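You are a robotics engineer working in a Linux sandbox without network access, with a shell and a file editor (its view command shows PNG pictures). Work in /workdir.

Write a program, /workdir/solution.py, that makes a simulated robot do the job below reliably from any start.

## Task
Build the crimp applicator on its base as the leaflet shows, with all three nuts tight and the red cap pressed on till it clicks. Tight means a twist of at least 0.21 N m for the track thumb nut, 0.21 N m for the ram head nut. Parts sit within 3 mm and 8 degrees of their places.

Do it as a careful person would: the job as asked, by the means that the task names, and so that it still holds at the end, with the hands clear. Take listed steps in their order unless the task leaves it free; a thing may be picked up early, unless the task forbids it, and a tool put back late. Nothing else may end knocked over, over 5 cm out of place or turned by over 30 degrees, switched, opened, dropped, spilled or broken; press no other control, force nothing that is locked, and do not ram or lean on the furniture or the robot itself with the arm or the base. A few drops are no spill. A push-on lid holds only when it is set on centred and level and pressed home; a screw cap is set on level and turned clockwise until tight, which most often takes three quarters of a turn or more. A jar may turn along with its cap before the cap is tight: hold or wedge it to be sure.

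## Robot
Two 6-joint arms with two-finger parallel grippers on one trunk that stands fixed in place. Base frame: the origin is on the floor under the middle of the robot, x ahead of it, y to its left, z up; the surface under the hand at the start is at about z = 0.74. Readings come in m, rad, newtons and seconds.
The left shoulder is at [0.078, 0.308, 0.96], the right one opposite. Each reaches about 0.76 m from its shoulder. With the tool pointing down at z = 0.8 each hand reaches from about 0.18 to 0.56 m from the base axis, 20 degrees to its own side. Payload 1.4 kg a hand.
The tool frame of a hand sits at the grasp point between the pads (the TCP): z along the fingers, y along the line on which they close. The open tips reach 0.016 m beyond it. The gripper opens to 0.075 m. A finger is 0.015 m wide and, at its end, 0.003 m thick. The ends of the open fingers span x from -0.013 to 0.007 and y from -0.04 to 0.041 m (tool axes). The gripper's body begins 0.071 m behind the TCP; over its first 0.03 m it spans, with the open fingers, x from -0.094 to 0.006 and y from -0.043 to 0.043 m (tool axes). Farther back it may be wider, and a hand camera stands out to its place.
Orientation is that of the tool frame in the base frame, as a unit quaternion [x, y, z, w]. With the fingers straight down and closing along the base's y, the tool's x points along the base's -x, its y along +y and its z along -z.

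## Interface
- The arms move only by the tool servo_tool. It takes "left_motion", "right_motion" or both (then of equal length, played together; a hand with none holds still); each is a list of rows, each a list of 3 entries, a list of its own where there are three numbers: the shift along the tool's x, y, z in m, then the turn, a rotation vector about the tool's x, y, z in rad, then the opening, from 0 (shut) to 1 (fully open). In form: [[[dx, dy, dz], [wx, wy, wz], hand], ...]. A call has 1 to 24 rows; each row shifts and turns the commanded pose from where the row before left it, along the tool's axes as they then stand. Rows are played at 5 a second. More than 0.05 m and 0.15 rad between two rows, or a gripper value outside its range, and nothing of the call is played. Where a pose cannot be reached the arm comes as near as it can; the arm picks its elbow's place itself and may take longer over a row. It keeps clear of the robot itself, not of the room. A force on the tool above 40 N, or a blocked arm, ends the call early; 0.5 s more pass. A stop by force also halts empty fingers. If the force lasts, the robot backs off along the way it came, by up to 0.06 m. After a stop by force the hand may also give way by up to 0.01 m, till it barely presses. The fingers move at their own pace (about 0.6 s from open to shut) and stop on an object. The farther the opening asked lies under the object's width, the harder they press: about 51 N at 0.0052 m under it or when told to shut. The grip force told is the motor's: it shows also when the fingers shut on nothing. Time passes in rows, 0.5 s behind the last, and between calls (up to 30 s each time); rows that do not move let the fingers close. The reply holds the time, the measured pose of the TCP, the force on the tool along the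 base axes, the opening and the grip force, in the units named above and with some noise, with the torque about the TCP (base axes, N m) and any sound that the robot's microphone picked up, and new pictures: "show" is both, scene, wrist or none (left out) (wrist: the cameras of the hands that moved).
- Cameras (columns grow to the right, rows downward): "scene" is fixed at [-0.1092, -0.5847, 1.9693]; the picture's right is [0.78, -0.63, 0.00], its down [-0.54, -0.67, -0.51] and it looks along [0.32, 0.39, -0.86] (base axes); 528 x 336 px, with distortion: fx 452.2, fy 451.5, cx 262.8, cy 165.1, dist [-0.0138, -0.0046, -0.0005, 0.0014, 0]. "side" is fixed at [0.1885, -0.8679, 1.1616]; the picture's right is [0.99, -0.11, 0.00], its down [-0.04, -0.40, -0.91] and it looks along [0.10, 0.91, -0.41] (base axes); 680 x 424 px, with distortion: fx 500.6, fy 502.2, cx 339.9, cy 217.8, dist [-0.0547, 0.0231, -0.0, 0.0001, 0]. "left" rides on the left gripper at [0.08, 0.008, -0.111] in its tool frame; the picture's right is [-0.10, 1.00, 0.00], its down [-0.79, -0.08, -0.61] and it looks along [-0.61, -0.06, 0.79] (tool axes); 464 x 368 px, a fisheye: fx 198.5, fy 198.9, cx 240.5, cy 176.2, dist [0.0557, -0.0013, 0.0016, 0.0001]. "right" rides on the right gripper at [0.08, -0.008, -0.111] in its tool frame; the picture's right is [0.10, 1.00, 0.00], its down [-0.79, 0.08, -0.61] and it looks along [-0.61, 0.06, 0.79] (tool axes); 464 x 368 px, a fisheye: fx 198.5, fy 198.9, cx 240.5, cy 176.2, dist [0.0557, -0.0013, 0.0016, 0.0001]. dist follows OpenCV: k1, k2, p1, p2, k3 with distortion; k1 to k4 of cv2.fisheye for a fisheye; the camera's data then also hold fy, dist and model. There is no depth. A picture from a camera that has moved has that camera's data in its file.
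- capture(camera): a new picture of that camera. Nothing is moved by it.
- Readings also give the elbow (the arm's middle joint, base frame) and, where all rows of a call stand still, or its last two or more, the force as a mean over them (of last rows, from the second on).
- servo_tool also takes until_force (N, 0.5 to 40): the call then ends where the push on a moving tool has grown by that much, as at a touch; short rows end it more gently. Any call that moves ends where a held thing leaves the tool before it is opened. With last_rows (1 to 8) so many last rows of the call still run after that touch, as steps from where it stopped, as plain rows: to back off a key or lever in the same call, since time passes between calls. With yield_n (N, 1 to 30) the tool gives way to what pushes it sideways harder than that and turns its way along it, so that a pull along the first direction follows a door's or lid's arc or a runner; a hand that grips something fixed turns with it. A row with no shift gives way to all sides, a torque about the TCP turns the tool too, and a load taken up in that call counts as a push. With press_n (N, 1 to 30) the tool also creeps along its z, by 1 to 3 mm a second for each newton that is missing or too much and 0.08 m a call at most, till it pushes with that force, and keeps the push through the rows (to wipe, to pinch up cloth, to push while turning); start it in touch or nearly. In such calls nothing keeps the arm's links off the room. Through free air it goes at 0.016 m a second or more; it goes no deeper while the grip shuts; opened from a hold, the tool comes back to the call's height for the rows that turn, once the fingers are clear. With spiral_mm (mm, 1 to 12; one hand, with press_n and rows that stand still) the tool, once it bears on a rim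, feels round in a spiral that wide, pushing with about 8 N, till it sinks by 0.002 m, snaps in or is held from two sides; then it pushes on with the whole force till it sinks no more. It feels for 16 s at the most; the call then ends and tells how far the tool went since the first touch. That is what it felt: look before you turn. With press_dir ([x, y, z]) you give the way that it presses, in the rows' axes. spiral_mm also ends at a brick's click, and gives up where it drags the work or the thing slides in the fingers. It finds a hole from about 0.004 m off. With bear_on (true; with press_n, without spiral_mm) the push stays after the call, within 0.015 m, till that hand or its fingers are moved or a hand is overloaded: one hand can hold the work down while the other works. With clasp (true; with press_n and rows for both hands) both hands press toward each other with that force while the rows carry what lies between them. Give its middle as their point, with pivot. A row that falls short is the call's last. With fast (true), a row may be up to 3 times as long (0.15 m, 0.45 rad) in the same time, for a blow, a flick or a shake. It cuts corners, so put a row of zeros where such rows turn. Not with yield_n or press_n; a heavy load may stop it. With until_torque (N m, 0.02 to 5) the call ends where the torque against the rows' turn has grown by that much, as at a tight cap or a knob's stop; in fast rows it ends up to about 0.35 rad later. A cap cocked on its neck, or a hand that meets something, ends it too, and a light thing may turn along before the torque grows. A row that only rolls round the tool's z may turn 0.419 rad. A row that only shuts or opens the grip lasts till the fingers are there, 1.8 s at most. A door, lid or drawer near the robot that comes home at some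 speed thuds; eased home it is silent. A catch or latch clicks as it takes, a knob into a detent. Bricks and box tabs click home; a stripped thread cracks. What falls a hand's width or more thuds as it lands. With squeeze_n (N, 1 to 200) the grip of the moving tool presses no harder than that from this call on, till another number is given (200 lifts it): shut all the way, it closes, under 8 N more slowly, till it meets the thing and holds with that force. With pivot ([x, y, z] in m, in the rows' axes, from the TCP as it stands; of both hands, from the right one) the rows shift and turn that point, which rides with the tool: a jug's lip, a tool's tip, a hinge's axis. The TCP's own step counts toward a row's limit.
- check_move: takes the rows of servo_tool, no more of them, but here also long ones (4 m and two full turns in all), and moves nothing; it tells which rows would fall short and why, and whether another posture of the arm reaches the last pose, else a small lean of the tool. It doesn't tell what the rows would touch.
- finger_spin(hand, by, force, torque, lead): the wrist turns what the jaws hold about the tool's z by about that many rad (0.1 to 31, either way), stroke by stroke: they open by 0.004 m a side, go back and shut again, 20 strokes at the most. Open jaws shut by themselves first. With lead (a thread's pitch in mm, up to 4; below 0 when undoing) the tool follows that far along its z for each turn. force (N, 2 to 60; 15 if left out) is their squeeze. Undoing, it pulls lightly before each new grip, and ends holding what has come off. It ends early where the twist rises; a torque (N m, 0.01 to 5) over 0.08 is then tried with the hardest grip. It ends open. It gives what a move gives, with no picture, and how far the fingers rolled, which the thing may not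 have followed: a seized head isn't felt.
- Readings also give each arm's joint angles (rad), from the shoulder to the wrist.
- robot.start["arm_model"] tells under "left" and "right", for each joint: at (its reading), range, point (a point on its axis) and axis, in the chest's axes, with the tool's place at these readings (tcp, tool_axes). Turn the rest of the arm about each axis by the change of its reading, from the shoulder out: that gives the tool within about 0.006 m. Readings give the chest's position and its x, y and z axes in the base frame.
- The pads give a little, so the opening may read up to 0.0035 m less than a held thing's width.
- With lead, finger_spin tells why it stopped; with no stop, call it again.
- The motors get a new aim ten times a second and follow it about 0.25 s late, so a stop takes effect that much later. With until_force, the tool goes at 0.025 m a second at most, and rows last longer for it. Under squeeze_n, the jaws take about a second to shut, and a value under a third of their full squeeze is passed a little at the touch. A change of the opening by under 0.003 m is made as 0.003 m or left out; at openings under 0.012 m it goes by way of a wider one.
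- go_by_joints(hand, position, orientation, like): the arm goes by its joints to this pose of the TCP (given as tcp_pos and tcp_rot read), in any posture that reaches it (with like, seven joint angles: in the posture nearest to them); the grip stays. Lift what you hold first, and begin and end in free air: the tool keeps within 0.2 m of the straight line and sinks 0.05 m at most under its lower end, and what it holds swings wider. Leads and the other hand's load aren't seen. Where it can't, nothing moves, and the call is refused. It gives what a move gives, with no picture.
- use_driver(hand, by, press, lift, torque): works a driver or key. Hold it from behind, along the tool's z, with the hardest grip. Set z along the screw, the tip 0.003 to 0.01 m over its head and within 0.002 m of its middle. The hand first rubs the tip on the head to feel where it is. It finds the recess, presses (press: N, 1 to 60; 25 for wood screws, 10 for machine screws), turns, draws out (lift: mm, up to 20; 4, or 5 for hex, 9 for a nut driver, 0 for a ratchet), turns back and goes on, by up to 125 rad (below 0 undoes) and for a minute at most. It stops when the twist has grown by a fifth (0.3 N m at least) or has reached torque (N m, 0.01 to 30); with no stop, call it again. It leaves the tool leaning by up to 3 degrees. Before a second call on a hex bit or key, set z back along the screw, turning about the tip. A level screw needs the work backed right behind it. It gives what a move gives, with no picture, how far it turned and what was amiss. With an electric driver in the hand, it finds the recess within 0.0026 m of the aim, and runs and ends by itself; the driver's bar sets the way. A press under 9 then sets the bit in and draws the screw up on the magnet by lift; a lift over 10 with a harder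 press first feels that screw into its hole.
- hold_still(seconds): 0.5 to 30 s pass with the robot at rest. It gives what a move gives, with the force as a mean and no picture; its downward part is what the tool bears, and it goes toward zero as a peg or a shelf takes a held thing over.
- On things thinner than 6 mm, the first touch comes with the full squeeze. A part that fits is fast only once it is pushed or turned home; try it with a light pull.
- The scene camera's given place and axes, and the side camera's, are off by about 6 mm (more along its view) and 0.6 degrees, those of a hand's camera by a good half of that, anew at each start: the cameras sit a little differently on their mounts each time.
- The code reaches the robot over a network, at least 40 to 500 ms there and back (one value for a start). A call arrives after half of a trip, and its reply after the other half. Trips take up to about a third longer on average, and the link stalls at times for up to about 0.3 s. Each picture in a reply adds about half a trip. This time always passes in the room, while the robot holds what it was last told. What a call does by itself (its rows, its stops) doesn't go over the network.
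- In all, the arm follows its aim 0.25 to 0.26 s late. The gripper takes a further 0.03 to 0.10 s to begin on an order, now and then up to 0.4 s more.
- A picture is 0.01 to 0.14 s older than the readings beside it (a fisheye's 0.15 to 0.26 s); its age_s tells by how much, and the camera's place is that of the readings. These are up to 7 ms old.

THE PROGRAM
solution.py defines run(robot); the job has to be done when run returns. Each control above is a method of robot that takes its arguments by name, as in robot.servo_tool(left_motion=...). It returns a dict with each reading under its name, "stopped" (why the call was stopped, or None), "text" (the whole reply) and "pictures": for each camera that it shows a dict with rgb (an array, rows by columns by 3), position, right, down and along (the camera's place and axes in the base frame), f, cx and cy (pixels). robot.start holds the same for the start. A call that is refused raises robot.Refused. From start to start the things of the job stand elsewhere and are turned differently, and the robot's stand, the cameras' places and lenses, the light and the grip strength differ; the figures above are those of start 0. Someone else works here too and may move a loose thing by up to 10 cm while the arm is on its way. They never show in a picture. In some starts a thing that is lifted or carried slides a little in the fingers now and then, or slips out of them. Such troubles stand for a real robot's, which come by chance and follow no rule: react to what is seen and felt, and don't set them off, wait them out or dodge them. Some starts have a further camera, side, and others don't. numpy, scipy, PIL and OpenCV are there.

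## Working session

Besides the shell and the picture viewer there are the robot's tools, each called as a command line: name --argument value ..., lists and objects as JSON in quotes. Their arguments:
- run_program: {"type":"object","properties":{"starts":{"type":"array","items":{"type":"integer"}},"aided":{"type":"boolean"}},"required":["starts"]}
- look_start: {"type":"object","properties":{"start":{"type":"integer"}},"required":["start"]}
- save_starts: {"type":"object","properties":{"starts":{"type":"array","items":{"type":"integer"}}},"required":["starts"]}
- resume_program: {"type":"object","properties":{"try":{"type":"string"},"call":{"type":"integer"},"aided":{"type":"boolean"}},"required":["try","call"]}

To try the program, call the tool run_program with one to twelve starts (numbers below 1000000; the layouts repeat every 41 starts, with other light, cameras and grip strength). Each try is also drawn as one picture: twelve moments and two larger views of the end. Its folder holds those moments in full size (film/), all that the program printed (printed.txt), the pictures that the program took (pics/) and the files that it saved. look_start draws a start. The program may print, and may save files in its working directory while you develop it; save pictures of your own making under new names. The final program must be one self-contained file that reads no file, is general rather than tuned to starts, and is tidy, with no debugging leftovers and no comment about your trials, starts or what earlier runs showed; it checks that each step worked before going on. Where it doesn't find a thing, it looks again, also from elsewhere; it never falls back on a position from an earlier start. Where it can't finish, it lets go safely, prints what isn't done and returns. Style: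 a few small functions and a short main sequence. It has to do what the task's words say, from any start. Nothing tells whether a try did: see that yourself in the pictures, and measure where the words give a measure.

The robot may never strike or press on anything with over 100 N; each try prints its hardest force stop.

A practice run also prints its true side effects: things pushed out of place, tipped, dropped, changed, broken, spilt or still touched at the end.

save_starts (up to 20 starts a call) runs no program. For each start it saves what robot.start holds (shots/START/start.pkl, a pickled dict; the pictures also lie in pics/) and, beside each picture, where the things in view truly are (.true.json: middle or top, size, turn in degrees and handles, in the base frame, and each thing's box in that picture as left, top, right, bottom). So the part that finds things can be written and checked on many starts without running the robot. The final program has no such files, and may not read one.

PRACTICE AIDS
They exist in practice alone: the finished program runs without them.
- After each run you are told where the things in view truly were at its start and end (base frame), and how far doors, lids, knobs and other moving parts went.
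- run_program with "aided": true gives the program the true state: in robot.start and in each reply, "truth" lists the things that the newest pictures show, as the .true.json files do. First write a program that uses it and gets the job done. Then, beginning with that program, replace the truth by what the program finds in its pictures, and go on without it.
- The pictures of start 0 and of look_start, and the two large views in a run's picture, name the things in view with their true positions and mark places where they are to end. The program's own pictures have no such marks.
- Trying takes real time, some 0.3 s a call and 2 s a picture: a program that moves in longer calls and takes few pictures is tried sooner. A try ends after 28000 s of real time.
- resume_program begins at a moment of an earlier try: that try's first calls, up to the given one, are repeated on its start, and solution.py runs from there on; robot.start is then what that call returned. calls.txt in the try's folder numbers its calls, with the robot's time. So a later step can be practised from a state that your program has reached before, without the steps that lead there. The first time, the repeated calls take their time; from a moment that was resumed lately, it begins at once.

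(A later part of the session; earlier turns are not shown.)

run_program --starts '[71,67,81,34,18,25,2,27]' --aided true

```text
start 71: the program ran to its end; ended at 1839 s after 903 calls; force stops 0; side effects: none; picture: runs/047_start71/film.png
truly, at the start (base frame, m): applicator base middle [0.585, -0.03, 0.778], turned -90.0 degrees; track spacer middle [0.391, 0.209, 0.752], turned 65.0 degrees; drag washer middle [0.495, 0.21, 0.752], turned -90.0 degrees; track spacer middle [0.447, 0.098, 0.75], turned 4.0 degrees; drag washer middle [0.568, 0.344, 0.752], turned 107.0 degrees; feed track middle [0.44, 0.305, 0.753], turned -90.0 degrees; strip guide middle [0.51, 0.305, 0.752], turned -90.0 degrees; pivot bush middle [0.63, 0.174, 0.754], turned -171.0 degrees; feed lever middle [0.531, 0.387, 0.75], turned 179.0 degrees; applicator ram middle [0.586, -0.225, 0.8], turned -90.0 degrees; wire anvil middle [0.412, -0.191, 0.761], turned 33.0 degrees; wire crimper middle [0.627, -0.315, 0.779], turned -90.0 degrees; insulation anvil middle [0.378, -0.432, 0.753], turned -110.0 degrees; insulation crimper middle [0.627, -0.385, 0.779], turned -90.0 degrees; wire dial middle [0.497, -0.181, 0.753], turned -32.0 degrees; insulation dial middle [0.482, -0.299, 0.753], turned 116.0 degrees
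truly, at the end (base frame, m): applicator base middle [0.585, -0.03, 0.778], turned -90.0 degrees; track spacer middle [0.391, 0.209, 0.752], turned 65.0 degrees; drag washer middle [0.495, 0.21, 0.752], turned -90.0 degrees; track spacer middle [0.447, 0.098, 0.75], turned 4.0 degrees; drag washer middle [0.568, 0.344, 0.752], turned 107.0 degrees; feed track middle [0.44, 0.305, 0.753], turned -90.0 degrees; strip guide middle [0.51, 0.305, 0.752], turned -90.0 degrees; pivot bush middle [0.621, 0.04, 0.764], turned -178.0 degrees; feed lever middle [0.427, -0.005, 0.745], turned -118.0 degrees; applicator ram middle [0.586, -0.225, 0.8], turned -90.0 degrees; wire anvil middle [0.582, -0.08, 0.773], turned 90.0 degrees; wire crimper middle [0.627, -0.315, 0.779], turned -90.0 degrees; insulation anvil middle [0.56, -0.08, 0.773], turned 90.0 degrees; insulation crimper middle [0.627, -0.385, 0.779], turned -90.0 degrees; wire dial middle [0.497, -0.181, 0.753], turned -32.0 degrees; insulation dial middle [0.482, -0.299, 0.753], turned 116.0 degrees
feed lever: the feed lever does not go in
feed lever: the feed lever does not go in
feed lever: the feed lever does not go in
feed lever: the feed lever does not go in
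feed lever: the feed lever does not go in
feed lever: the feed lever does not go in
feed lever: the feed lever does not go in
feed lever: the feed lever does not go in
feed lever: the feed lever does not go in
feed lever: the feed lever does not go in
feed lever: the feed lever does not go in
feed lever: the feed lever does not go in
feed lever: the feed lever does not go in
feed lever: the feed lever does not go in
NOT DONE gave up on the feed lever

start 67: the program ran to its end; ended at 1544 s after 715 calls; force stops 0; side effects: none; picture: runs/047_start67/film.png
truly, at the start (base frame, m): applicator base middle [0.485, -0.03, 0.778], turned -90.0 degrees; track spacer middle [0.335, 0.21, 0.756], turned -90.0 degrees; drag washer middle [0.393, 0.199, 0.752], turned -104.0 degrees; track spacer middle [0.355, 0.154, 0.756], turned -177.0 degrees; drag washer middle [0.304, 0.15, 0.752], turned 162.0 degrees; feed track middle [0.34, 0.305, 0.753], turned -90.0 degrees; strip guide middle [0.41, 0.305, 0.752], turned -90.0 degrees; pivot bush middle [0.527, 0.21, 0.754], turned -90.0 degrees; feed lever middle [0.475, 0.332, 0.753], turned 134.0 degrees; applicator ram middle [0.406, -0.183, 0.761], turned -14.0 degrees; wire anvil middle [0.336, -0.2, 0.761], turned -127.0 degrees; wire crimper middle [0.527, -0.315, 0.779], turned -90.0 degrees; insulation anvil middle [0.354, -0.434, 0.761], turned 40.0 degrees; insulation crimper middle [0.527, -0.385, 0.779], turned -90.0 degrees; wire dial middle [0.295, -0.284, 0.752], turned -155.0 degrees; insulation dial middle [0.376, -0.283, 0.753], turned -96.0 degrees
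truly, at the end (base frame, m): applicator base middle [0.485, -0.03, 0.778], turned -90.0 degrees; track spacer middle [0.469, 0.05, 0.766], turned -12.0 degrees; drag washer middle [0.47, -0.01, 0.794], turned -85.0 degrees; track spacer middle [0.47, -0.01, 0.766], turned 12.0 degrees; drag washer middle [0.469, 0.05, 0.794], turned -100.0 degrees; feed track middle [0.47, 0.01, 0.779], turned -90.0 degrees; strip guide middle [0.47, 0.02, 0.786], turned 90.0 degrees; feed lever middle [0.521, 0.013, 0.775], turned -90.0 degrees; applicator ram middle [0.49, -0.079, 0.824], turned -91.0 degrees; wire anvil middle [0.482, -0.08, 0.773], turned 90.0 degrees; wire crimper middle [0.482, -0.08, 0.827], turned -91.0 degrees; insulation anvil middle [0.46, -0.08, 0.773], turned -90.0 degrees; insulation crimper middle [0.46, -0.079, 0.827], turned -91.0 degrees; wire dial middle [0.517, -0.079, 0.847], turned 105.0 degrees; insulation dial middle [0.517, -0.079, 0.857], turned -44.0 degrees; finger guard middle [0.437, -0.08, 0.793], turned 89.0 degrees
done

start 81: the program crashed; ended at 28 s after 14 calls; force stops 0; side effects: none; picture: runs/047_start81/film.png
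truly, at the start (base frame, m): applicator base middle [0.579, -0.015, 0.778], turned -91.0 degrees; track spacer middle [0.389, 0.206, 0.748], turned 91.0 degrees; drag washer middle [0.495, 0.21, 0.752], turned -90.0 degrees; track spacer middle [0.572, 0.328, 0.756], turned -32.0 degrees; drag washer middle [0.495, 0.15, 0.752], turned -90.0 degrees; feed track middle [0.44, 0.305, 0.753], turned -90.0 degrees; strip guide middle [0.51, 0.305, 0.752], turned -90.0 degrees; pivot bush middle [0.709, 0.081, 0.746], turned -138.0 degrees; feed lever middle [0.654, 0.273, 0.753], turned -37.0 degrees; applicator ram middle [0.586, -0.225, 0.8], turned -90.0 degrees; wire anvil middle [0.434, -0.273, 0.761], turned -128.0 degrees; wire crimper middle [0.627, -0.315, 0.779], turned -90.0 degrees; insulation anvil middle [0.409, -0.459, 0.753], turned -140.0 degrees; insulation crimper middle [0.627, -0.385, 0.779], turned -90.0 degrees; wire dial middle [0.486, -0.184, 0.753], turned -119.0 degrees; insulation dial middle [0.483, -0.274, 0.753], turned 26.0 degrees
truly, at the end (base frame, m): applicator base middle [0.579, -0.015, 0.778], turned -91.0 degrees; track spacer middle [0.389, 0.206, 0.748], turned 91.0 degrees; drag washer middle [0.495, 0.21, 0.752], turned -90.0 degrees; track spacer middle [0.572, 0.328, 0.756], turned -32.0 degrees; drag washer middle [0.495, 0.15, 0.752], turned -90.0 degrees; feed track middle [0.44, 0.305, 0.753], turned -90.0 degrees; strip guide middle [0.51, 0.305, 0.752], turned -90.0 degrees; pivot bush middle [0.709, 0.081, 0.746], turned -138.0 degrees; feed lever middle [0.654, 0.273, 0.753], turned -37.0 degrees; applicator ram middle [0.586, -0.225, 0.8], turned -90.0 degrees; wire anvil middle [0.434, -0.273, 0.761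], turned -128.0 degrees; wire crimper middle [0.627, -0.315, 0.779], turned -90.0 degrees; insulation anvil middle [0.409, -0.459, 0.753], turned -140.0 degrees; insulation crimper middle [0.627, -0.385, 0.779], turned -90.0 degrees; wire dial middle [0.486, -0.184, 0.753], turned -119.0 degrees; insulation dial middle [0.483, -0.274, 0.753], turned 26.0 degrees
Traceback (most recent call last):
  File "solution.py", line 2731, in run
    bench = Bench(arms, calibrate(arms))
                        ~~~~~~~~~^^^^^^
  File "solution.py", line 1185, in calibrate
    view, found = search_base(arm, room, guesses=[] if base is None else [base])
                  ~~~~~~~~~~~^^^^^^^^^^^^^^^^^^^^^^^^^^^^^^^^^^^^^^^^^^^^^^^^^^^
  File "solution.py", line 1170, in search_base
    raise Trouble("the base is not to be seen")
<run_path>.Trouble: the base is not to be seen

start 34: the program crashed; ended at 242 s after 103 calls; force stops 0; side effects: ap bush is still touched; picture: runs/047_start34/film.png
truly, at the start (base frame, m): applicator base middle [0.585, 0.07, 0.778], turned -90.0 degrees; track spacer middle [0.435, 0.31, 0.756], turned -90.0 degrees; drag washer middle [0.495, 0.31, 0.752], turned -90.0 degrees; track spacer middle [0.404, 0.267, 0.756], turned -179.0 degrees; drag washer middle [0.495, 0.25, 0.752], turned -90.0 degrees; feed track middle [0.44, 0.405, 0.753], turned -90.0 degrees; strip guide middle [0.51, 0.405, 0.752], turned -90.0 degrees; pivot bush middle [0.627, 0.31, 0.754], turned -90.0 degrees; feed lever middle [0.603, 0.44, 0.753], turned 64.0 degrees; applicator ram middle [0.586, -0.125, 0.8], turned -90.0 degrees; wire anvil middle [0.54, -0.167, 0.761], turned 15.0 degrees; wire crimper middle [0.627, -0.215, 0.779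], turned -90.0 degrees; insulation anvil middle [0.391, -0.289, 0.753], turned -71.0 degrees; insulation crimper middle [0.627, -0.285, 0.779], turned -90.0 degrees; wire dial middle [0.496, -0.159, 0.753], turned -93.0 degrees; insulation dial middle [0.425, -0.149, 0.753], turned -141.0 degrees
truly, at the end (base frame, m): applicator base middle [0.585, 0.07, 0.778], turned -90.0 degrees; track spacer middle [0.435, 0.31, 0.756], turned -90.0 degrees; drag washer middle [0.495, 0.31, 0.752], turned -90.0 degrees; track spacer middle [0.404, 0.267, 0.756], turned -179.0 degrees; drag washer middle [0.495, 0.25, 0.752], turned -90.0 degrees; feed track middle [0.44, 0.405, 0.753], turned -90.0 degrees; strip guide middle [0.51, 0.405, 0.752], turned -90.0 degrees; pivot bush middle [0.611, 0.143, 0.795], turned -116.0 degrees; feed lever middle [0.572, 0.436, 0.753], turned 72.0 degrees; applicator ram middle [0.586, -0.125, 0.8], turned -90.0 degrees; wire anvil middle [0.54, -0.167, 0.761], turned 15.0 degrees; wire crimper middle [0.627, -0.215, 0.779], turned -90.0 degrees; insulation anvil middle [0.391, -0.289, 0.753], turned -71.0 degrees; insulation crimper middle [0.627, -0.285, 0.779], turned -90.0 degrees; wire dial middle [0.496, -0.159, 0.753], turned -93.0 degrees; insulation dial middle [0.425, -0.149, 0.753], turned -141.0 degrees
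t):
  File "<frozen runpy>", line 203, in _run_module_as_main
  File "<frozen runpy>", line 88, in _run_code
  File "solution.py", line 2733, in run
    work(bench)
    ~~~~^^^^^^^
  File "solution.py", line 2740, in work
    carry_out(bench, step)
    ~~~~~~~~~^^^^^^^^^^^^^
  File "solution.py", line 2556, in carry_out
    arm, felt_home = put_in(bench, step, attempt)
                     ~~~~~~^^^^^^^^^^^^^^^^^^^^^^
  File "solution.py", line 2547, in put_in
    return arm, Mounting(bench, arm, step, spin).run()
                ~~~~~~~~~~~~~~~~~~~~~~~~~~~~~~~~~~~~^^
  File "solution.py", line 2357, in run
    if self.go_in(attempt == 2):
       ~~~~~~~~~~^^^^^^^^^^^^^^
  File "solution.py", line 2336, in go_in
    if not self.enter():
           ~~~~~~~~~~^^
  File "solution.py", line 2274, in enter
    self.peck(aim - drift)
    ~~~~~~~~~^^^^^^^^^^^^^
  File "solution.py", line 2226, in peck
    aim = arm.aim_for(joints)
  File "solution.py", line 950, in aim_for
    return joints + self.droop + (self.strain(joints, self.load.kind.weight * UP) if self.load else 0)
                                  ~~~~~~~~~~~^^^^^^^^^^^^^^^^^^^^^^^^^^^^^^^^^^^^
  File "solution.py", line 946, in strain
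    return jacobian(self.sign, joints)[:3].T @ force / STIFFNESS
           ~~~~~~~~^^^^^^^^^^^^^^^^^^^
  File "solution.py", line 575, in jacobian
    return gap(forward(sign, joints + 1e-6 * np.eye(6)), forward(sign, joints)).T / 1e-6
           ~~~^^^^^^^^^^^^^^^^^^^^^^^^^^^^^^^^^^^^^^^^^^^^^^^^^^^^^^^^^^^^^^^^^
  File "solution.py", line 77, in gap
    twist = Rotation.from_matrix(to[..., :3, :3] @ np.swapaxes(start[..., :3, :3], -1, -2)).as_rotvec()
            ~~~~~~~~~~~~~~~~~~~~^^^^^^^^^^^^^^^^^^^^^^^^^^^^^^^^^^^^^^^^^^^^^^^^^^^^^^^^^^^
  File "scipy/spatial/transform/_rotation.pyx", line 1159, in scipy.spatial.transform._rotation.Rotation.from_matrix
    u, s, vh = gufunc(a, signature=signature)
               ~~~~~~^^^^^^^^^^^^^^^^^^^^^^^^
    raise LinAlgError("SVD did not converge")
numpy.linalg.LinAlgError: SVD did not converge

start 18: the program ran to its end; ended at 1735 s after 769 calls; force stops 0; side effects: none; picture: runs/047_start18/film.png
truly, at the start (base frame, m): applicator base middle [0.535, -0.03, 0.778], turned -90.0 degrees; track spacer middle [0.323, 0.284, 0.75], turned 95.0 degrees; drag washer middle [0.438, 0.211, 0.752], turned -90.0 degrees; track spacer middle [0.568, 0.267, 0.756], turned -104.0 degrees; drag washer middle [0.436, 0.131, 0.752], turned -177.0 degrees; feed track middle [0.383, 0.306, 0.753], turned -90.0 degrees; strip guide middle [0.453, 0.306, 0.752], turned -90.0 degrees; pivot bush middle [0.637, 0.022, 0.746], turned -111.0 degrees; feed lever middle [0.53, 0.361, 0.753], turned -93.0 degrees; applicator ram middle [0.536, -0.225, 0.8], turned -90.0 degrees; wire anvil middle [0.491, -0.184, 0.761], turned 103.0 degrees; wire crimper middle [0.577, -0.315, 0.779], turned -90.0 degrees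; insulation anvil middle [0.387, -0.465, 0.749], turned 88.0 degrees; insulation crimper middle [0.577, -0.385, 0.779], turned -90.0 degrees; wire dial middle [0.418, -0.244, 0.753], turned -75.0 degrees; insulation dial middle [0.408, -0.313, 0.753], turned -62.0 degrees
truly, at the end (base frame, m): applicator base middle [0.535, -0.03, 0.778], turned -90.0 degrees; track spacer middle [0.52, -0.01, 0.766], turned -157.0 degrees; drag washer middle [0.52, -0.01, 0.794], turned -137.0 degrees; track spacer middle [0.52, 0.05, 0.766], turned -135.0 degrees; drag washer middle [0.52, 0.05, 0.794], turned 157.0 degrees; feed track middle [0.519, 0.009, 0.779], turned -90.0 degrees; strip guide middle [0.52, 0.02, 0.786], turned -90.0 degrees; pivot bush middle [0.571, 0.039, 0.764], turned -158.0 degrees; feed lever middle [0.571, 0.013, 0.775], turned -90.0 degrees; applicator ram middle [0.54, -0.079, 0.824], turned -92.0 degrees; wire anvil middle [0.532, -0.08, 0.773], turned 90.0 degrees; wire crimper middle [0.532, -0.079, 0.827], turned -93.0 degrees; insulation anvil middle [0.51, -0.08, 0.773], turned -90.0 degrees; insulation crimper middle [0.51, -0.078, 0.827], turned -92.0 degrees; wire dial middle [0.566, -0.08, 0.847], turned -147.0 degrees; insulation dial middle [0.566, -0.08, 0.857], turned 111.0 degrees
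done

start 25: the program ran to its end; ended at 1956 s after 860 calls; force stops 0; side effects: none; picture: runs/047_start25/film.png
truly, at the start (base frame, m): applicator base middle [0.535, -0.08, 0.778], turned -90.0 degrees; track spacer middle [0.336, 0.236, 0.748], turned 87.0 degrees; drag washer middle [0.461, 0.142, 0.752], turned 37.0 degrees; track spacer middle [0.565, 0.169, 0.756], turned 178.0 degrees; drag washer middle [0.573, 0.065, 0.749], turned 68.0 degrees; feed track middle [0.39, 0.255, 0.753], turned -90.0 degrees; strip guide middle [0.46, 0.255, 0.752], turned -90.0 degrees; pivot bush middle [0.63, -0.028, 0.746], turned 13.0 degrees; feed lever middle [0.541, 0.274, 0.753], turned 26.0 degrees; applicator ram middle [0.536, -0.275, 0.8], turned -90.0 degrees; wire anvil middle [0.477, -0.336, 0.761], turned -90.0 degrees; wire crimper middle [0.577, -0.365, 0.779], turned -90.0 degrees; insulation anvil middle [0.379, -0.467, 0.761], turned 81.0 degrees; insulation crimper middle [0.577, -0.435, 0.779], turned -90.0 degrees; wire dial middle [0.354, -0.342, 0.753], turned -63.0 degrees; insulation dial middle [0.502, -0.22, 0.75], turned 56.0 degrees
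truly, at the end (base frame, m): applicator base middle [0.535, -0.08, 0.778], turned -90.0 degrees; track spacer middle [0.52, 0.0, 0.766], turned -55.0 degrees; drag washer middle [0.521, 0.0, 0.794], turned -7.0 degrees; track spacer middle [0.52, -0.06, 0.766], turned 177.0 degrees; drag washer middle [0.521, -0.06, 0.794], turned 104.0 degrees; feed track middle [0.52, -0.041, 0.779], turned -90.0 degrees; strip guide middle [0.52, -0.03, 0.786], turned -90.0 degrees; pivot bush middle [0.571, -0.011, 0.764], turned 70.0 degrees; feed lever middle [0.57, -0.037, 0.775], turned -90.0 degrees; applicator ram middle [0.539, -0.13, 0.824], turned -90.0 degrees; wire anvil middle [0.532, -0.13, 0.773], turned -90.0 degrees; wire crimper middle [0.532, -0.13, 0.826], turned -90.0 degrees; insulation anvil middle [0.51, -0.13, 0.773], turned -90.0 degrees; insulation crimper middle [0.51, -0.13, 0.826], turned 90.0 degrees; wire dial middle [0.565, -0.13, 0.847], turned -130.0 degrees; insulation dial middle [0.565, -0.13, 0.857], turned -97.0 degrees
thumb nut: the left arm was stopped
head nut: the head nut is not between the fingers
head nut: the head nut is not between the fingers
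head nut: the head nut is not between the fingers
head nut: the head nut is not between the fingers
head nut: the head nut is not between the fingers
head nut: the head nut is not between the fingers
head nut: the head nut is not between the fingers
head nut: the head nut is not between the fingers
head nut: the head nut is not between the fingers
head nut: the head nut is not between the fingers
head nut: the head nut is not between the fingers
head nut: the head nut is not between the fingers
head nut: the head nut is not between the fingers
head nut: the head nut is not between the fingers
NOT DONE gave up on the head nut

start 2: the program ran to its end; ended at 1896 s after 870 calls; force stops 0; side effects: none; picture: runs/047_start2/film.png
truly, at the start (base frame, m): applicator base middle [0.535, -0.03, 0.778], turned -90.0 degrees; track spacer middle [0.329, 0.302, 0.75], turned -103.0 degrees; drag washer middle [0.449, 0.232, 0.752], turned 8.0 degrees; track spacer middle [0.339, 0.19, 0.752], turned -147.0 degrees; drag washer middle [0.568, 0.266, 0.752], turned 170.0 degrees; feed track middle [0.39, 0.305, 0.753], turned -90.0 degrees; strip guide middle [0.46, 0.305, 0.752], turned -90.0 degrees; pivot bush middle [0.577, 0.21, 0.754], turned -90.0 degrees; feed lever middle [0.527, 0.129, 0.753], turned 153.0 degrees; applicator ram middle [0.445, -0.243, 0.77], turned -165.0 degrees; wire anvil middle [0.521, -0.189, 0.761], turned 117.0 degrees; wire crimper middle [0.577, -0.315, 0.779], turned -90.0 degrees; insulation anvil middle [0.339, -0.424, 0.753], turned -123.0 degrees; insulation crimper middle [0.577, -0.385, 0.779], turned -90.0 degrees; wire dial middle [0.429, -0.15, 0.745], turned 31.0 degrees; insulation dial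 middle [0.348, -0.171, 0.75], turned -23.0 degrees
truly, at the end (base frame, m): applicator base middle [0.535, -0.03, 0.778], turned -90.0 degrees; track spacer middle [0.52, 0.05, 0.766], turned 19.0 degrees; drag washer middle [0.52, 0.05, 0.794], turned 157.0 degrees; track spacer middle [0.52, -0.01, 0.766], turned 105.0 degrees; drag washer middle [0.52, -0.01, 0.794], turned -80.0 degrees; feed track middle [0.52, 0.01, 0.779], turned -90.0 degrees; strip guide middle [0.52, 0.021, 0.786], turned -91.0 degrees; pivot bush middle [0.571, 0.04, 0.764], turned -116.0 degrees; feed lever middle [0.57, 0.014, 0.775], turned -90.0 degrees; applicator ram middle [0.539, -0.08, 0.824], turned -90.0 degrees; wire anvil middle [0.532, -0.08, 0.773], turned 91.0 degrees; wire crimper middle [0.531, -0.079, 0.826], turned -90.0 degrees; insulation anvil middle [0.51, -0.08, 0.773], turned 90.0 degrees; insulation crimper middle [0.509, -0.08, 0.826], turned -90.0 degrees; wire dial middle [0.566, -0.08, 0.847], turned -49.0 degrees; insulation dial middle [0.566, -0.079, 0.857], turned 129.0 degrees
feed lever: the left arm was stopped
done

start 27: the program ran to its end; ended at 1816 s after 765 calls; force stops 0; side effects: none; picture: runs/047_start27/film.png
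truly, at the start (base frame, m): applicator base middle [0.429, -0.018, 0.778], turned -90.0 degrees; track spacer middle [0.241, 0.305, 0.752], turned -172.0 degrees; drag washer middle [0.372, 0.203, 0.752], turned 101.0 degrees; track spacer middle [0.277, 0.111, 0.752], turned 0.0 degrees; drag washer middle [0.378, 0.128, 0.752], turned -85.0 degrees; feed track middle [0.29, 0.305, 0.753], turned -90.0 degrees; strip guide middle [0.36, 0.305, 0.752], turned -90.0 degrees; pivot bush middle [0.477, 0.21, 0.754], turned -90.0 degrees; feed lever middle [0.447, 0.346, 0.753], turned -154.0 degrees; applicator ram middle [0.364, -0.257, 0.77], turned -93.0 degrees; wire anvil middle [0.223, -0.248, 0.744], turned 78.0 degrees; wire crimper middle [0.477, -0.315, 0.779], turned -90.0 degrees; insulation anvil middle [0.437, -0.405, 0.761], turned -119.0 degrees; insulation crimper middle [0.477, -0.385, 0.779], turned -90.0 degrees; wire dial middle [0.261, -0.216, 0.753], turned 113.0 degrees; insulation dial middle [0.397, -0.199, 0.753], turned 33.0 degrees
truly, at the end (base frame, m): applicator base middle [0.429, -0.018, 0.778], turned -90.0 degrees; track spacer middle [0.413, 0.062, 0.766], turned 37.0 degrees; drag washer middle [0.414, 0.002, 0.794], turned -44.0 degrees; track spacer middle [0.414, 0.001, 0.766], turned 63.0 degrees; drag washer middle [0.413, 0.062, 0.794], turned 110.0 degrees; feed track middle [0.413, 0.021, 0.779], turned -90.0 degrees; strip guide middle [0.414, 0.032, 0.786], turned 90.0 degrees; pivot bush middle [0.464, 0.052, 0.764], turned 60.0 degrees; feed lever middle [0.464, 0.026, 0.775], turned -90.0 degrees; applicator ram middle [0.434, -0.068, 0.824], turned -90.0 degrees; wire anvil middle [0.427, -0.068, 0.773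], turned -90.0 degrees; wire crimper middle [0.425, -0.069, 0.827], turned 90.0 degrees; insulation anvil middle [0.404, -0.069, 0.773], turned 90.0 degrees; insulation crimper middle [0.403, -0.069, 0.826], turned -90.0 degrees; wire dial middle [0.46, -0.068, 0.847], turned -180.0 degrees; insulation dial middle [0.46, -0.068, 0.857], turned 91.0 degrees
thumb nut: the thumb nut is not where it was
ram: the ram is not under the hand
head nut: the right arm can't reach there
head nut: the right arm can't reach there
head nut: the right arm can't reach there
head nut: the right arm can't reach there
head nut: the right arm can't reach there
head nut: the right arm can't reach there
head nut: the right arm can't reach there
head nut: the right arm can't reach there
head nut: the right arm can't reach there
head nut: the right arm can't reach there
head nut: the right arm can't reach there
head nut: the right arm can't reach there
head nut: the right arm can't reach there
head nut: the right arm can't reach there
NOT DONE gave up on the head nut
```

```bash
cd /workdir; cat dev/lt.py; cat runs/047_start81/log.txt | cut -c1-200; ls runs/047_start81 runs/047_start81/pics
```

```text
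import sys,subprocess,re
# only the steps that were not plain sailing
for l in subprocess.run(['python','/workdir/dev/ls.py',sys.argv[1]],capture_output=True,text=True).stdout.split('\n'):
    l=re.sub(r' (h\.\d*|E\d+|B0\.\d+|~)(?= |$)','',l)
    l=re.sub(r'( p(?= |$))+',lambda m:' p%d'%(len(m[0])//2),l)
    n=sum(map(int,re.findall(r' p(\d+)',l)))
    if '!!' in l or '=====' in l or 'END' in l or n>8 or 'TOUCH' in l or 'RAKE' in l or l.count(' s0')>1 or re.match(r'\d+ \d+\.[1-9]',l) or l.count(' L')>3 or l.count('DOWN')>1: print(l)
   5 search 0.22893710987372534 0.27108214331454916 732 [0.56 0.   0.74]
   8 search 0.18162871226284608 0.20130155553769827 796 [0.55 0.   0.74]
  12 search 0.21163450940963466 0.34506522128209566 813 [ 0.57 -0.    0.72]
  15 search 0.20935989632898414 0.2666682390366537 733 [0.57 0.01 0.74]
  20 search 0.1927860075734898 0.26578283542540015 820 [ 0.56 -0.01  0.73]
runs/047_start81:
calls.txt
film
film.png
log.txt
pics
printed.txt
solution.py
truth.pkl
views.pkl

runs/047_start81/pics:
000_left.json
000_left.png
000_right.json
000_right.png
000_scene.json
000_scene.png
000_side.json
000_side.png
007_left.json
007_left.png
010_left.json
010_left.png
012_left.json
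012_left.png
015_left.json
015_left.png
018_left.json
018_left.png
```

```bash
cd /workdir; cat src/f_calibrate.py src/d_vision.py
```

```text
# ---------------------------------------------------------------- finding the base and tuning the arms on it

def top_view(view, xs, ys, height):
    """The picture laid flat on a level plane, rows along x; NaN where the plane is not seen."""
    points = np.stack(np.broadcast_arrays(xs[:, None], ys, height), -1)
    pixels = view.project(points)
    shown = view.within(pixels)
    shown[shown] = ~hidden(view.eye, points[shown], placed_planes(view.riders), -4 * MM)
    return np.where(shown[..., None], sample(view.image, pixels), np.nan)


def patches(views, shape, tint, low, high):
    """Poses at which the pictures show a patch of the tint like the shape's plate, the likeliest first."""
    cell = 4 * MM
    xs, ys = (np.arange(a, b, cell) for a, b in zip(low, high))
    greys = np.log(np.array([top_view(view, xs, ys, TABLE_Z + shape.corners[0][:, 2].max()) for view in views]) + 5) @ tint
    counts = np.isfinite(greys).sum(0)
    grey = np.nansum(greys, 0) / np.maximum(counts, 1)
    grey = np.where(counts, np.clip(grey - np.median(grey[counts > 0]), -0.1, 0.6), 0).astype(np.float32)
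    grid = np.stack(np.meshgrid(*[np.arange(-55, 56) * cell] * 2, indexing="ij"), -1)
    found = []
    for yaw in np.arange(-30, 31, 3) * DEG:
        local = grid @ turn("z", yaw)[:2, :2]
        outside = [np.maximum(local - each.max(0)[:2], each.min(0)[:2] - local).max(-1) for each in shape.corners]
        inner = (outside[0] < 0) & np.all([each > 8 * MM for each in outside[1:]], 0)
        outer = (outside[0] > 0) & (outside[0] < 25 * MM)
        scores = cv2.filter2D(grey, -1, inner / inner.sum() - 0.7 * outer / outer.sum(), borderType=cv2.BORDER_CONSTANT)
        i, j = np.unravel_index(scores.argmax(), scores.shape)
        found.append((scores.max(), shift(xs[i], ys[j], TABLE_Z) @ turn("z", yaw)))
    return [at for _, at in sorted(found, key=lambda item: -item[0])[:6]]


def fit_base(view, guesses, radius, seated=()):
    """The base's pose near one of the guesses, with the parts of the given steps on it."""
    def screens(at):
        return [(step.kind.shape, at @ step.seat) for step in seated]

    doubt = spread(15, 4)
    starts = [view.slid(BASE, guess, radius, screens(guess)) for guess in guesses]
    fits = [fit(BASE, start, [view], doubt, screens(start), WIDE, view_error=spread(0.02, 0.01)) for start in starts]
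    best = max(fits, key=lambda found: found.support)
    return fit(BASE, best.at, [view], doubt, screens(best.at), MEDIUM, view_error=spread(0.2, 0.07))


def on_table(at):
    return shift(*at[:2, 3], TABLE_Z) @ turn("z", heading(at))


def tuning_postures(arm, base, things, count):
    """Postures, as unlike each other as can be, from which the camera has a good view of the base."""
    hands = lookouts(arm.sign)
    keep = (norm((hands @ arm.mount)[:, :3, 3] - base[:3, 3]) < 0.32) & (hands[:, 2, 3] > TABLE_Z + 0.15)
    hands = hands[keep & (hands[:, 2, 2] < -0.6) & (arm.sign * (hands[:, 1, 3] - base[1, 3]) < 0.08)][:1500]
    hands = hands[carry(hands, hand_with_camera(75).vertices)[..., 2].min(1) > TABLE_Z + 0.135]
    joints = arm.joints_for(hands[arm.would_see(hands, carry(base, BASE.points[::25])).mean(1) > 0.85])
    joints = joints[(joint_room(joints) > 0.03) & (arm.bulk(joints, things) >= 15 * MM)]
    chosen = [arm.joints]
    for _ in range(min(count, len(joints))):
        apart = norm((joints[:, None] - chosen) * [2, 2, 1.5, 1, 1.5, 0.6]).min(1)
        chosen.append(joints[apart.argmax()])
    note("tuning from", len(joints))
    return shortest_tour(chosen[0], chosen[1:])


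def shortest_tour(start, postures):
    tour = [start]
    while postures:
        tour.append(postures.pop(int(np.argmin(norm(np.array(postures) - tour[-1])))))
    return tour[1:]


def root(information):
    values, vectors = np.linalg.eigh((information + information.T) / 2)
    return (vectors * np.sqrt(np.maximum(values, 0))).T


def tune(sightings, fingers, base):
    """Sets the arms' tunings so that all their sightings agree on one level base. Returns it and the misses."""
    arms = [arm for arm in sightings if sightings[arm]]
    data = [[np.array(column) for column in zip(*sightings[arm])] for arm in arms]

    def level_base(values):
        return nudged(base, [values[0], values[1], 0, 0, 0, values[2]])

    def misses(values):
        for arm, tuning, (joints, slack, seen, _) in zip(arms, values[3:].reshape(-1, 30), data):
            cameras = arm.hand_at(joints, slack, tuning) @ nudged(arm.told_mount, tuning[24:])
            yield gap(cameras @ seen, level_base(values))

    def residuals(values):
        parts = [values[:3]]
        for arm, tuning, miss, (*_, weights) in zip(arms, values[3:].reshape(-1, 30), misses(values), data):
            parts += [tuning / TUNING_DOUBT, (weights @ miss[..., None]).ravel()]
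            if arm in fingers:
                seen, weight = fingers[arm]
                parts.append(weight @ gap(nudged(arm.told_mount, tuning[24:]) @ seen, np.eye(4)))
        return np.concatenate(parts)

    values = least_squares(residuals, np.concatenate([np.zeros(3)] + [arm.tuning for arm in arms]), loss="soft_l1",
                           f_scale=2, x_scale=np.r_[0.01, 0.01, 0.02, np.tile(TUNING_DOUBT, len(arms))], ftol=1e-4).x
    for arm, tuning in zip(arms, values[3:].reshape(-1, 30)):
        arm.tuning = tuning
    return level_base(values), np.vstack(list(misses(values)))


def fit_fingers(arm, views):
    """The hand's pose in the camera's frame, from its fingers' edges, and how firmly they tell it."""
    shape, copies = hand_shape(75), [view.moved(arm.mount) for view in views]
    starts = [view.slid(shape, np.eye(4), 16, twists=(0,)) for view in copies[:3]]
    found = max((fit(shape, np.eye(4), copies, spread(3.5, 0.5), (), WIDE, start, spread(0.02, 0.01)) for start in starts),
                key=lambda found: found.support)
    note(arm.side, "fingers", gap(found.at, np.eye(4)) * 1e3, found.support)
    blur = inverse(np.eye(6) + found.information * spread(0.3, 0.2) ** 2) @ found.information
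    return inverse(arm.mount) @ found.at, root(blur)


def park(arm, things):
    goal = PARKED + [-0.45 * arm.sign, 0, 0, 0, 0, 0]
    if norm(arm.joints - goal) > 0.1:
        arm.travel(goal, things)


def search_base(arm, things, seated=(), guesses=()):
    """Looks for the base from high over the middle of the table. Returns the view and the fit."""
    for x, pitch, yaw in ((0.38, -24, 0), (0.42, -37, 0), (0.41, -24, 0.3), (0.35, -22, -0.3), (0.44, -34, 0.6)):
        hand = shift(x, -0.07 * arm.sign, 0.95) @ turn("z", yaw * arm.sign) @ turn("y", pitch * DEG) @ FINGERS_DOWN
        arm.travel(arm.joints_for(hand), things)
        view = arm.look()
        found = fit_base(view, [*guesses, *patches([view], BASE, (0, 0, -1), (0.22, -0.36), (0.8, 0.4))], 22, seated)
        note("search", found.support, found.likeness, found.count, found.at[:3, 3])
        if found.support > GOOD_BASE:
            return view, found
    raise Trouble("the base is not to be seen")


GOOD_BASE = 0.25


def calibrate(arms):
    """Tunes both arms on the base and returns its pose; starts afresh if the base is moved meanwhile."""
    room = [(TABLE, shift(z=TABLE_Z)), (TRUNK, np.eye(4))]
    for arm in arms:
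        arm.anchor(arm.aim)
        park(arm, room)
    for _ in range(4):
        sightings, fingers, base = {arm: [] for arm in arms}, {}, None
        for arm, count in ((arms[0], 9), (arms[1], 9), (arms[0], 0)):
            view, found = search_base(arm, room, guesses=[] if base is None else [base])
            base = on_table(found.at) if base is None else base
            things, views = room + [(BASE, base), (LEAFLET, base)], []
            for joints in [None] + tuning_postures(arm, base, things, count):
                if joints is not None:
                    arm.travel(joints, things)
                    view = arm.look()
                    found = fit_base(view, [base], 20 if len(views) < 5 else 8)
                note(arm.side, round(found.support, 2), found.count, gap(found.at, base) * 1e3) if found.support < 0.35 else None
                views.append(view)
                if found.support > GOOD_BASE:
                    sightings[arm].append((arm.joints, arm.slack, inverse(view.at) @ found.at, root(found.information)))
                    if len(views) == 3:
                        fingers[arm] = fit_fingers(arm, views)
                    base, misses = tune(sightings, fingers, base)
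            park(arm, things)
        for _ in range(2):
            if norm(misses[:, :3]).max() > 2.5 * MM:
                arm, number = [(arm, i) for arm in arms for i in range(len(sightings[arm]))][norm(misses[:, :3]).argmax()]
                note("outlier", arm.side, number, norm(misses[:, :3]).max())
                del sightings[arm][number]
                base, misses = tune(sightings, fingers, base)
        note("misses", norm(misses[:, :3]) * 1e3)
        if min(len(seen) for seen in sightings.values()) >= 8 and norm(misses[:, :3]).max() < 2.5 * MM:
            return base
    raise Trouble("the arms could not be tuned on the base")


# ---------------------------------------------------------------- pictures and edge fitting

VIEW_ERROR = spread(0.3, 0.1)
PIXEL_ERROR = 0.6
FINE, MEDIUM, WIDE = (2, 2, 1.5, 1.5, 1.5), (4, 3, 3, 2, 2, 1.5, 1.5, 1.5), (7, 6, 5, 4, 3, 3, 2, 2, 1.5, 1.5, 1.5)


def sample(image, pixels):
    flat = pixels.astype(np.float32).reshape(len(pixels), -1, 2)
    return cv2.remap(image, flat, None, cv2.INTER_LINEAR).reshape(pixels.shape[:-1] + image.shape[2:])


def camera_pose(picture):
    u, _, v = np.linalg.svd(np.array([picture["right"], picture["down"], picture["along"]], float).T)
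    return pose(picture["position"], u @ v)


class View:
    """A fisheye picture, the camera's pose, and the things that ride in front of it."""

    def __init__(self, picture, at, riders=()):
        self.image = cv2.GaussianBlur(picture["rgb"].astype(np.float32), (0, 0), 0.6)
        self.focal, self.centre = np.array([picture["f"], picture["fy"]]), np.array([picture["cx"], picture["cy"]])
        self.lens = np.r_[np.ravel(picture["dist"])[::-1], 1]
        self.at, self.riders = at, list(riders)

    @property
    def eye(self):
        return self.at[:3, 3]

    def moved(self, at, riders=()):
        view = copy.copy(self)
        view.at, view.riders = at, list(riders)
        return view

    def project(self, points):
        local = (points - self.eye) @ self.at[:3, :3]
        radius = np.hypot(local[..., 0], local[..., 1]) + 1e-12
        angle = np.arctan2(radius, local[..., 2])
        return local[..., :2] * (angle * np.polyval(self.lens, angle ** 2) / radius)[..., None] * self.focal + self.centre

    def rays(self, pixels):
        offsets, angles = (pixels - self.centre) / self.focal, np.linspace(0, 1.6, 200)
        angle = np.interp(norm(offsets), angles * np.polyval(self.lens, angles ** 2), angles)[..., None]
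        return np.concatenate([unit(offsets) * np.sin(angle), np.cos(angle)], -1) @ self.at[:3, :3].T

    def depths(self, things):
        """For each pixel, how far it is to the nearest of the things or riders; 0 outside the picture."""
        pixels = np.dstack(np.meshgrid(*[np.arange(0.5, size, 2) for size in self.image.shape[1::-1]]))
        rays, depths = self.rays(pixels), self.within(pixels) * np.float32(1)
        for shape, at in [*things, *self.riders]:
            for planes, corners in zip(shape.planes @ inverse(at), shape.corners):
                ways = unit(carry(at, corners) - self.eye)
                middle = unit(ways.mean(0))
                some = rays @ middle > (ways @ middle).min() - 0.02
                entries = ray_entries(self.eye, self.eye + rays[some], planes[None], -1.5 * MM)[0]
                depths[some] = np.minimum(depths[some], entries)
        return cv2.erode(cv2.resize(depths, None, fx=2, fy=2, interpolation=cv2.INTER_NEAREST), np.ones((3, 3)))

    def within(self, pixels, rim=4):
        size = np.array(self.image.shape[1::-1]) - 1
        return (norm(pixels - self.centre) < 1.1 * self.focal[0] - rim) & ((pixels > rim) & (pixels < size - rim)).all(-1)

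    def visible(self, shape, at, others=()):
        """The shape's edge points and tangents that this view shows, in the shape's frame."""
        points, tangents = shape.outline(carry(inverse(at), self.eye))
        placed = carry(at, points)
        shown = self.within(self.project(placed))
        shown &= np.abs(np.sum(tangents @ at[:3, :3].T * unit(placed - self.eye), 1)) < 0.95
        shown[shown] = ~hidden(self.eye, placed[shown], placed_planes([(shape, at)]))
        others = [thing for thing in others if self.may_hide(thing, shape, at)]
        riders = [thing for thing in self.riders if thing[0] is not shape]
        for things, slack in ((others, 0.25 * MM), (riders, -0.4 * MM)):
            shown[shown] = ~hidden(self.eye, placed[shown], placed_planes(things), slack)
        return points[shown], tangents[shown]

    def may_hide(self, thing, shape, at):
        rays = [carry(place, each.bounds.mean(0)) - self.eye for each, place in (thing, (shape, at))]
        radii = [norm(np.ptp(each.bounds, axis=0)) / 2 for each in (thing[0], shape)]
        return angle_between(*rays) < np.arcsin(np.minimum(radii / norm(np.array(rays)), 1)).sum()

    def edge_frames(self, points, tangents):
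        pixels = self.project(points)
        along = unit(self.project(points + 1e-4 * tangents) - pixels)
        return pixels, along, np.c_[-along[:, 1], along[:, 0]]

    def match(self, points, tangents, reach):
        """For each edge point: its pixel, normal, the way to the picture's edge along it, and a weight."""
        pixels, along, normals = self.edge_frames(points, tangents)
        offsets = np.arange(-np.ceil(2 * reach) - 2, np.ceil(2 * reach) + 2.1) / 2
        grid = (pixels[:, None, None] + offsets[:, None, None] * normals[:, None, None]
                + np.array([-1.0, 0, 1])[:, None] * along[:, None, None])
        profile = sample(self.image, grid).mean(2)
        slope, offsets = norm(profile[:, 2:] - profile[:, :-2]) / np.sqrt(3), offsets[1:-1]
        inner = slope[:, 1:-1]
        merit = ((inner >= slope[:, 2:]) & (inner > slope[:, :-2])) * np.minimum(inner, 12 + 0.2 * inner)
        merit = merit * np.exp(-0.5 * (offsets[1:-1] / (0.7 * reach)) ** 2)
        rows, best = np.arange(len(points)), merit.argmax(1) + 1
        before, peak, after = slope[rows, best - 1], slope[rows, best], slope[rows, best + 1]
        found = merit.max(1) > 0
        ways = found * (offsets[best] + 0.25 * (before - after) / np.minimum(before - 2 * peak + after, -1e-6))
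        return pixels, normals, ways, found * peak ** 2 / (peak ** 2 + 36) / (1 + (ways / (0.25 * reach)) ** 2)

    def agreement(self, points, tangents):
        """For each edge point: from -1 to 1, how well the picture's shades run along the edge, however faint."""
        pixels, along, normals = self.edge_frames(points, tangents)
        steps = np.array([-1.0, 0, 1])[:, None]
        patch = sample(self.image, pixels[:, None, None] + steps[:, None] * normals[:, None, None] + steps * along[:, None, None])
        across, lengthwise = (norm(np.diff(side[:, ::2], axis=1).mean((1, 2))) for side in (patch, patch.swapaxes(1, 2)))
        slope = np.hypot(across, lengthwise) + 1e-6
        return (across ** 2 - lengthwise ** 2) / (slope * (slope + 3.5))

    def pull(self, points, tangents, origin, reach):
        """The normal equations for nudging edge points onto the picture's edges, and their weights."""
        pixels, normals, ways, weights = self.match(points, tangents, reach)
        moved = self.project(points + 1e-5 * np.eye(3)[:, None]) - pixels
        rates = np.sum(moved * normals, -1).T / 1e-5
        rates = np.c_[rates, np.cross(points - origin, rates)]
        weighted = rates.T * weights / PIXEL_ERROR ** 2
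        return weighted @ rates, weighted @ ways, weights

    @cached_property
    def gradient(self):
        grey = cv2.GaussianBlur(self.image, (0, 0), 1.0).mean(2)
        return np.dstack([cv2.Sobel(grey, -1, 1, 0), cv2.Sobel(grey, -1, 0, 1)]) / 8

    def alignment(self, points, tangents, steps):
        """For each step across the picture: how well the edge points, moved by it, lie along the picture's edges."""
        pixels, along, normals = self.edge_frames(points, tangents)
        slopes = sample(self.gradient, pixels[:, None] + steps)
        across, lengthwise = (np.abs(slopes @ way[:, :, None].astype(np.float32))[..., 0] for way in (normals, along))
        return ((across - lengthwise) / (np.hypot(across, lengthwise) + 3)).mean(0)

    def slid(self, shape, at, radius, others=(), twists=(-2, 0, 2)):
        """The pose, slid and turned across the picture to where its edges agree best."""
        points, tangents = self.visible(shape, at, others)
        if len(points) < 10:
            return at
        points, tangents = points[::1 + len(points) // 250], tangents[::1 + len(points) // 250]
        centre = carry(at, points.mean(0))
        steps = np.stack(np.meshgrid(*[np.arange(-radius, radius + 1.0)] * 2), -1).reshape(-1, 2)
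        rates = (self.project(centre + 1e-4 * np.eye(3)) - self.project(centre)).T / 1e-4
        choices = []
        for twist in twists:
            turned = nudged(pose(centre), np.r_[0, 0, 0, unit(centre - self.eye) * twist * DEG]) @ pose(-centre) @ at
            scores = self.alignment(carry(turned, points), tangents @ turned[:3, :3].T, steps)
            choices.append((scores.max(), pose(np.linalg.pinv(rates) @ steps[scores.argmax()]) @ turned))
        return max(choices, key=lambda choice: choice[0])[1]


@dataclass
class Fit:
    at: np.ndarray
    information: np.ndarray
    support: float   # how sharply the pictures show the edges in their places, from 0 to 1
    likeness: float  # how well the edges run as those of the pictures do, up to 1
    count: int

    @property
    def merit(self):
        return self.support + self.likeness


def fit(shape, guess, views, doubt, others=(), reaches=MEDIUM, start=None, view_error=VIEW_ERROR):
    """The pose that puts the shape's edges on those of the pictures; each camera may be a little off."""
    prior = np.diag(doubt ** -2.0) if doubt.ndim == 1 else doubt
    at = guess if start is None else start
    seen_at, edges = [at] * len(views), [None] * len(views)
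    for number, reach in enumerate(reaches):
        total, pull, parts, weights = np.zeros((6, 6)), prior @ gap(guess, at), {}, [np.zeros(0)]
        for i, view in enumerate(views):
            if number % 3 == 0:
                edges[i] = view.visible(shape, seen_at[i], others)
            points, tangents = edges[i]
            if len(points) > 3:
                stiffness, force, weight = view.pull(carry(seen_at[i], points), tangents @ seen_at[i][:3, :3].T,
                                                     seen_at[i][:3, 3], reach)
                steps = swayed(at, view.at, view_error)
                error = steps @ steps.T
                give, apart = inverse(np.eye(6) + stiffness @ error), gap(seen_at[i], at)
                total += give @ stiffness
                pull += give @ (force + stiffness @ apart)
                parts[i] = error @ give, stiffness, force + stiffness @ apart
                weights.append(weight)
        step = np.linalg.solve(total + prior, pull)
        at = nudged(at, step)
        seen_at = [nudged(at, parts[i][0] @ (parts[i][2] - parts[i][1] @ step)) if i in parts else at
                   for i in range(len(views))]
    weights = np.concatenate(weights)
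    likeness = sum(views[i].agreement(carry(seen_at[i], edges[i][0]), edges[i][1] @ seen_at[i][:3, :3].T).sum() for i in parts)
    return Fit(at, total, *np.array([weights.sum(), likeness]) / max(len(weights), 1), len(weights))


def best_fit(shape, guess, views, steps, others, tries=6, view_error=VIEW_ERROR):
    """The best of several fits that start round about the guess, which may be off by the given steps."""
    prior, starts = inverse(steps @ steps.T), np.random.default_rng(0).normal(size=(tries, 6)) @ steps.T
    starts[0] = 0
    fits = [fit(shape, guess, views, prior, others, MEDIUM, nudged(guess, start), view_error) for start in starts]
    return max(fits, key=lambda found: found.support - 0.004 * gap(found.at, guess) @ prior @ gap(found.at, guess))
```

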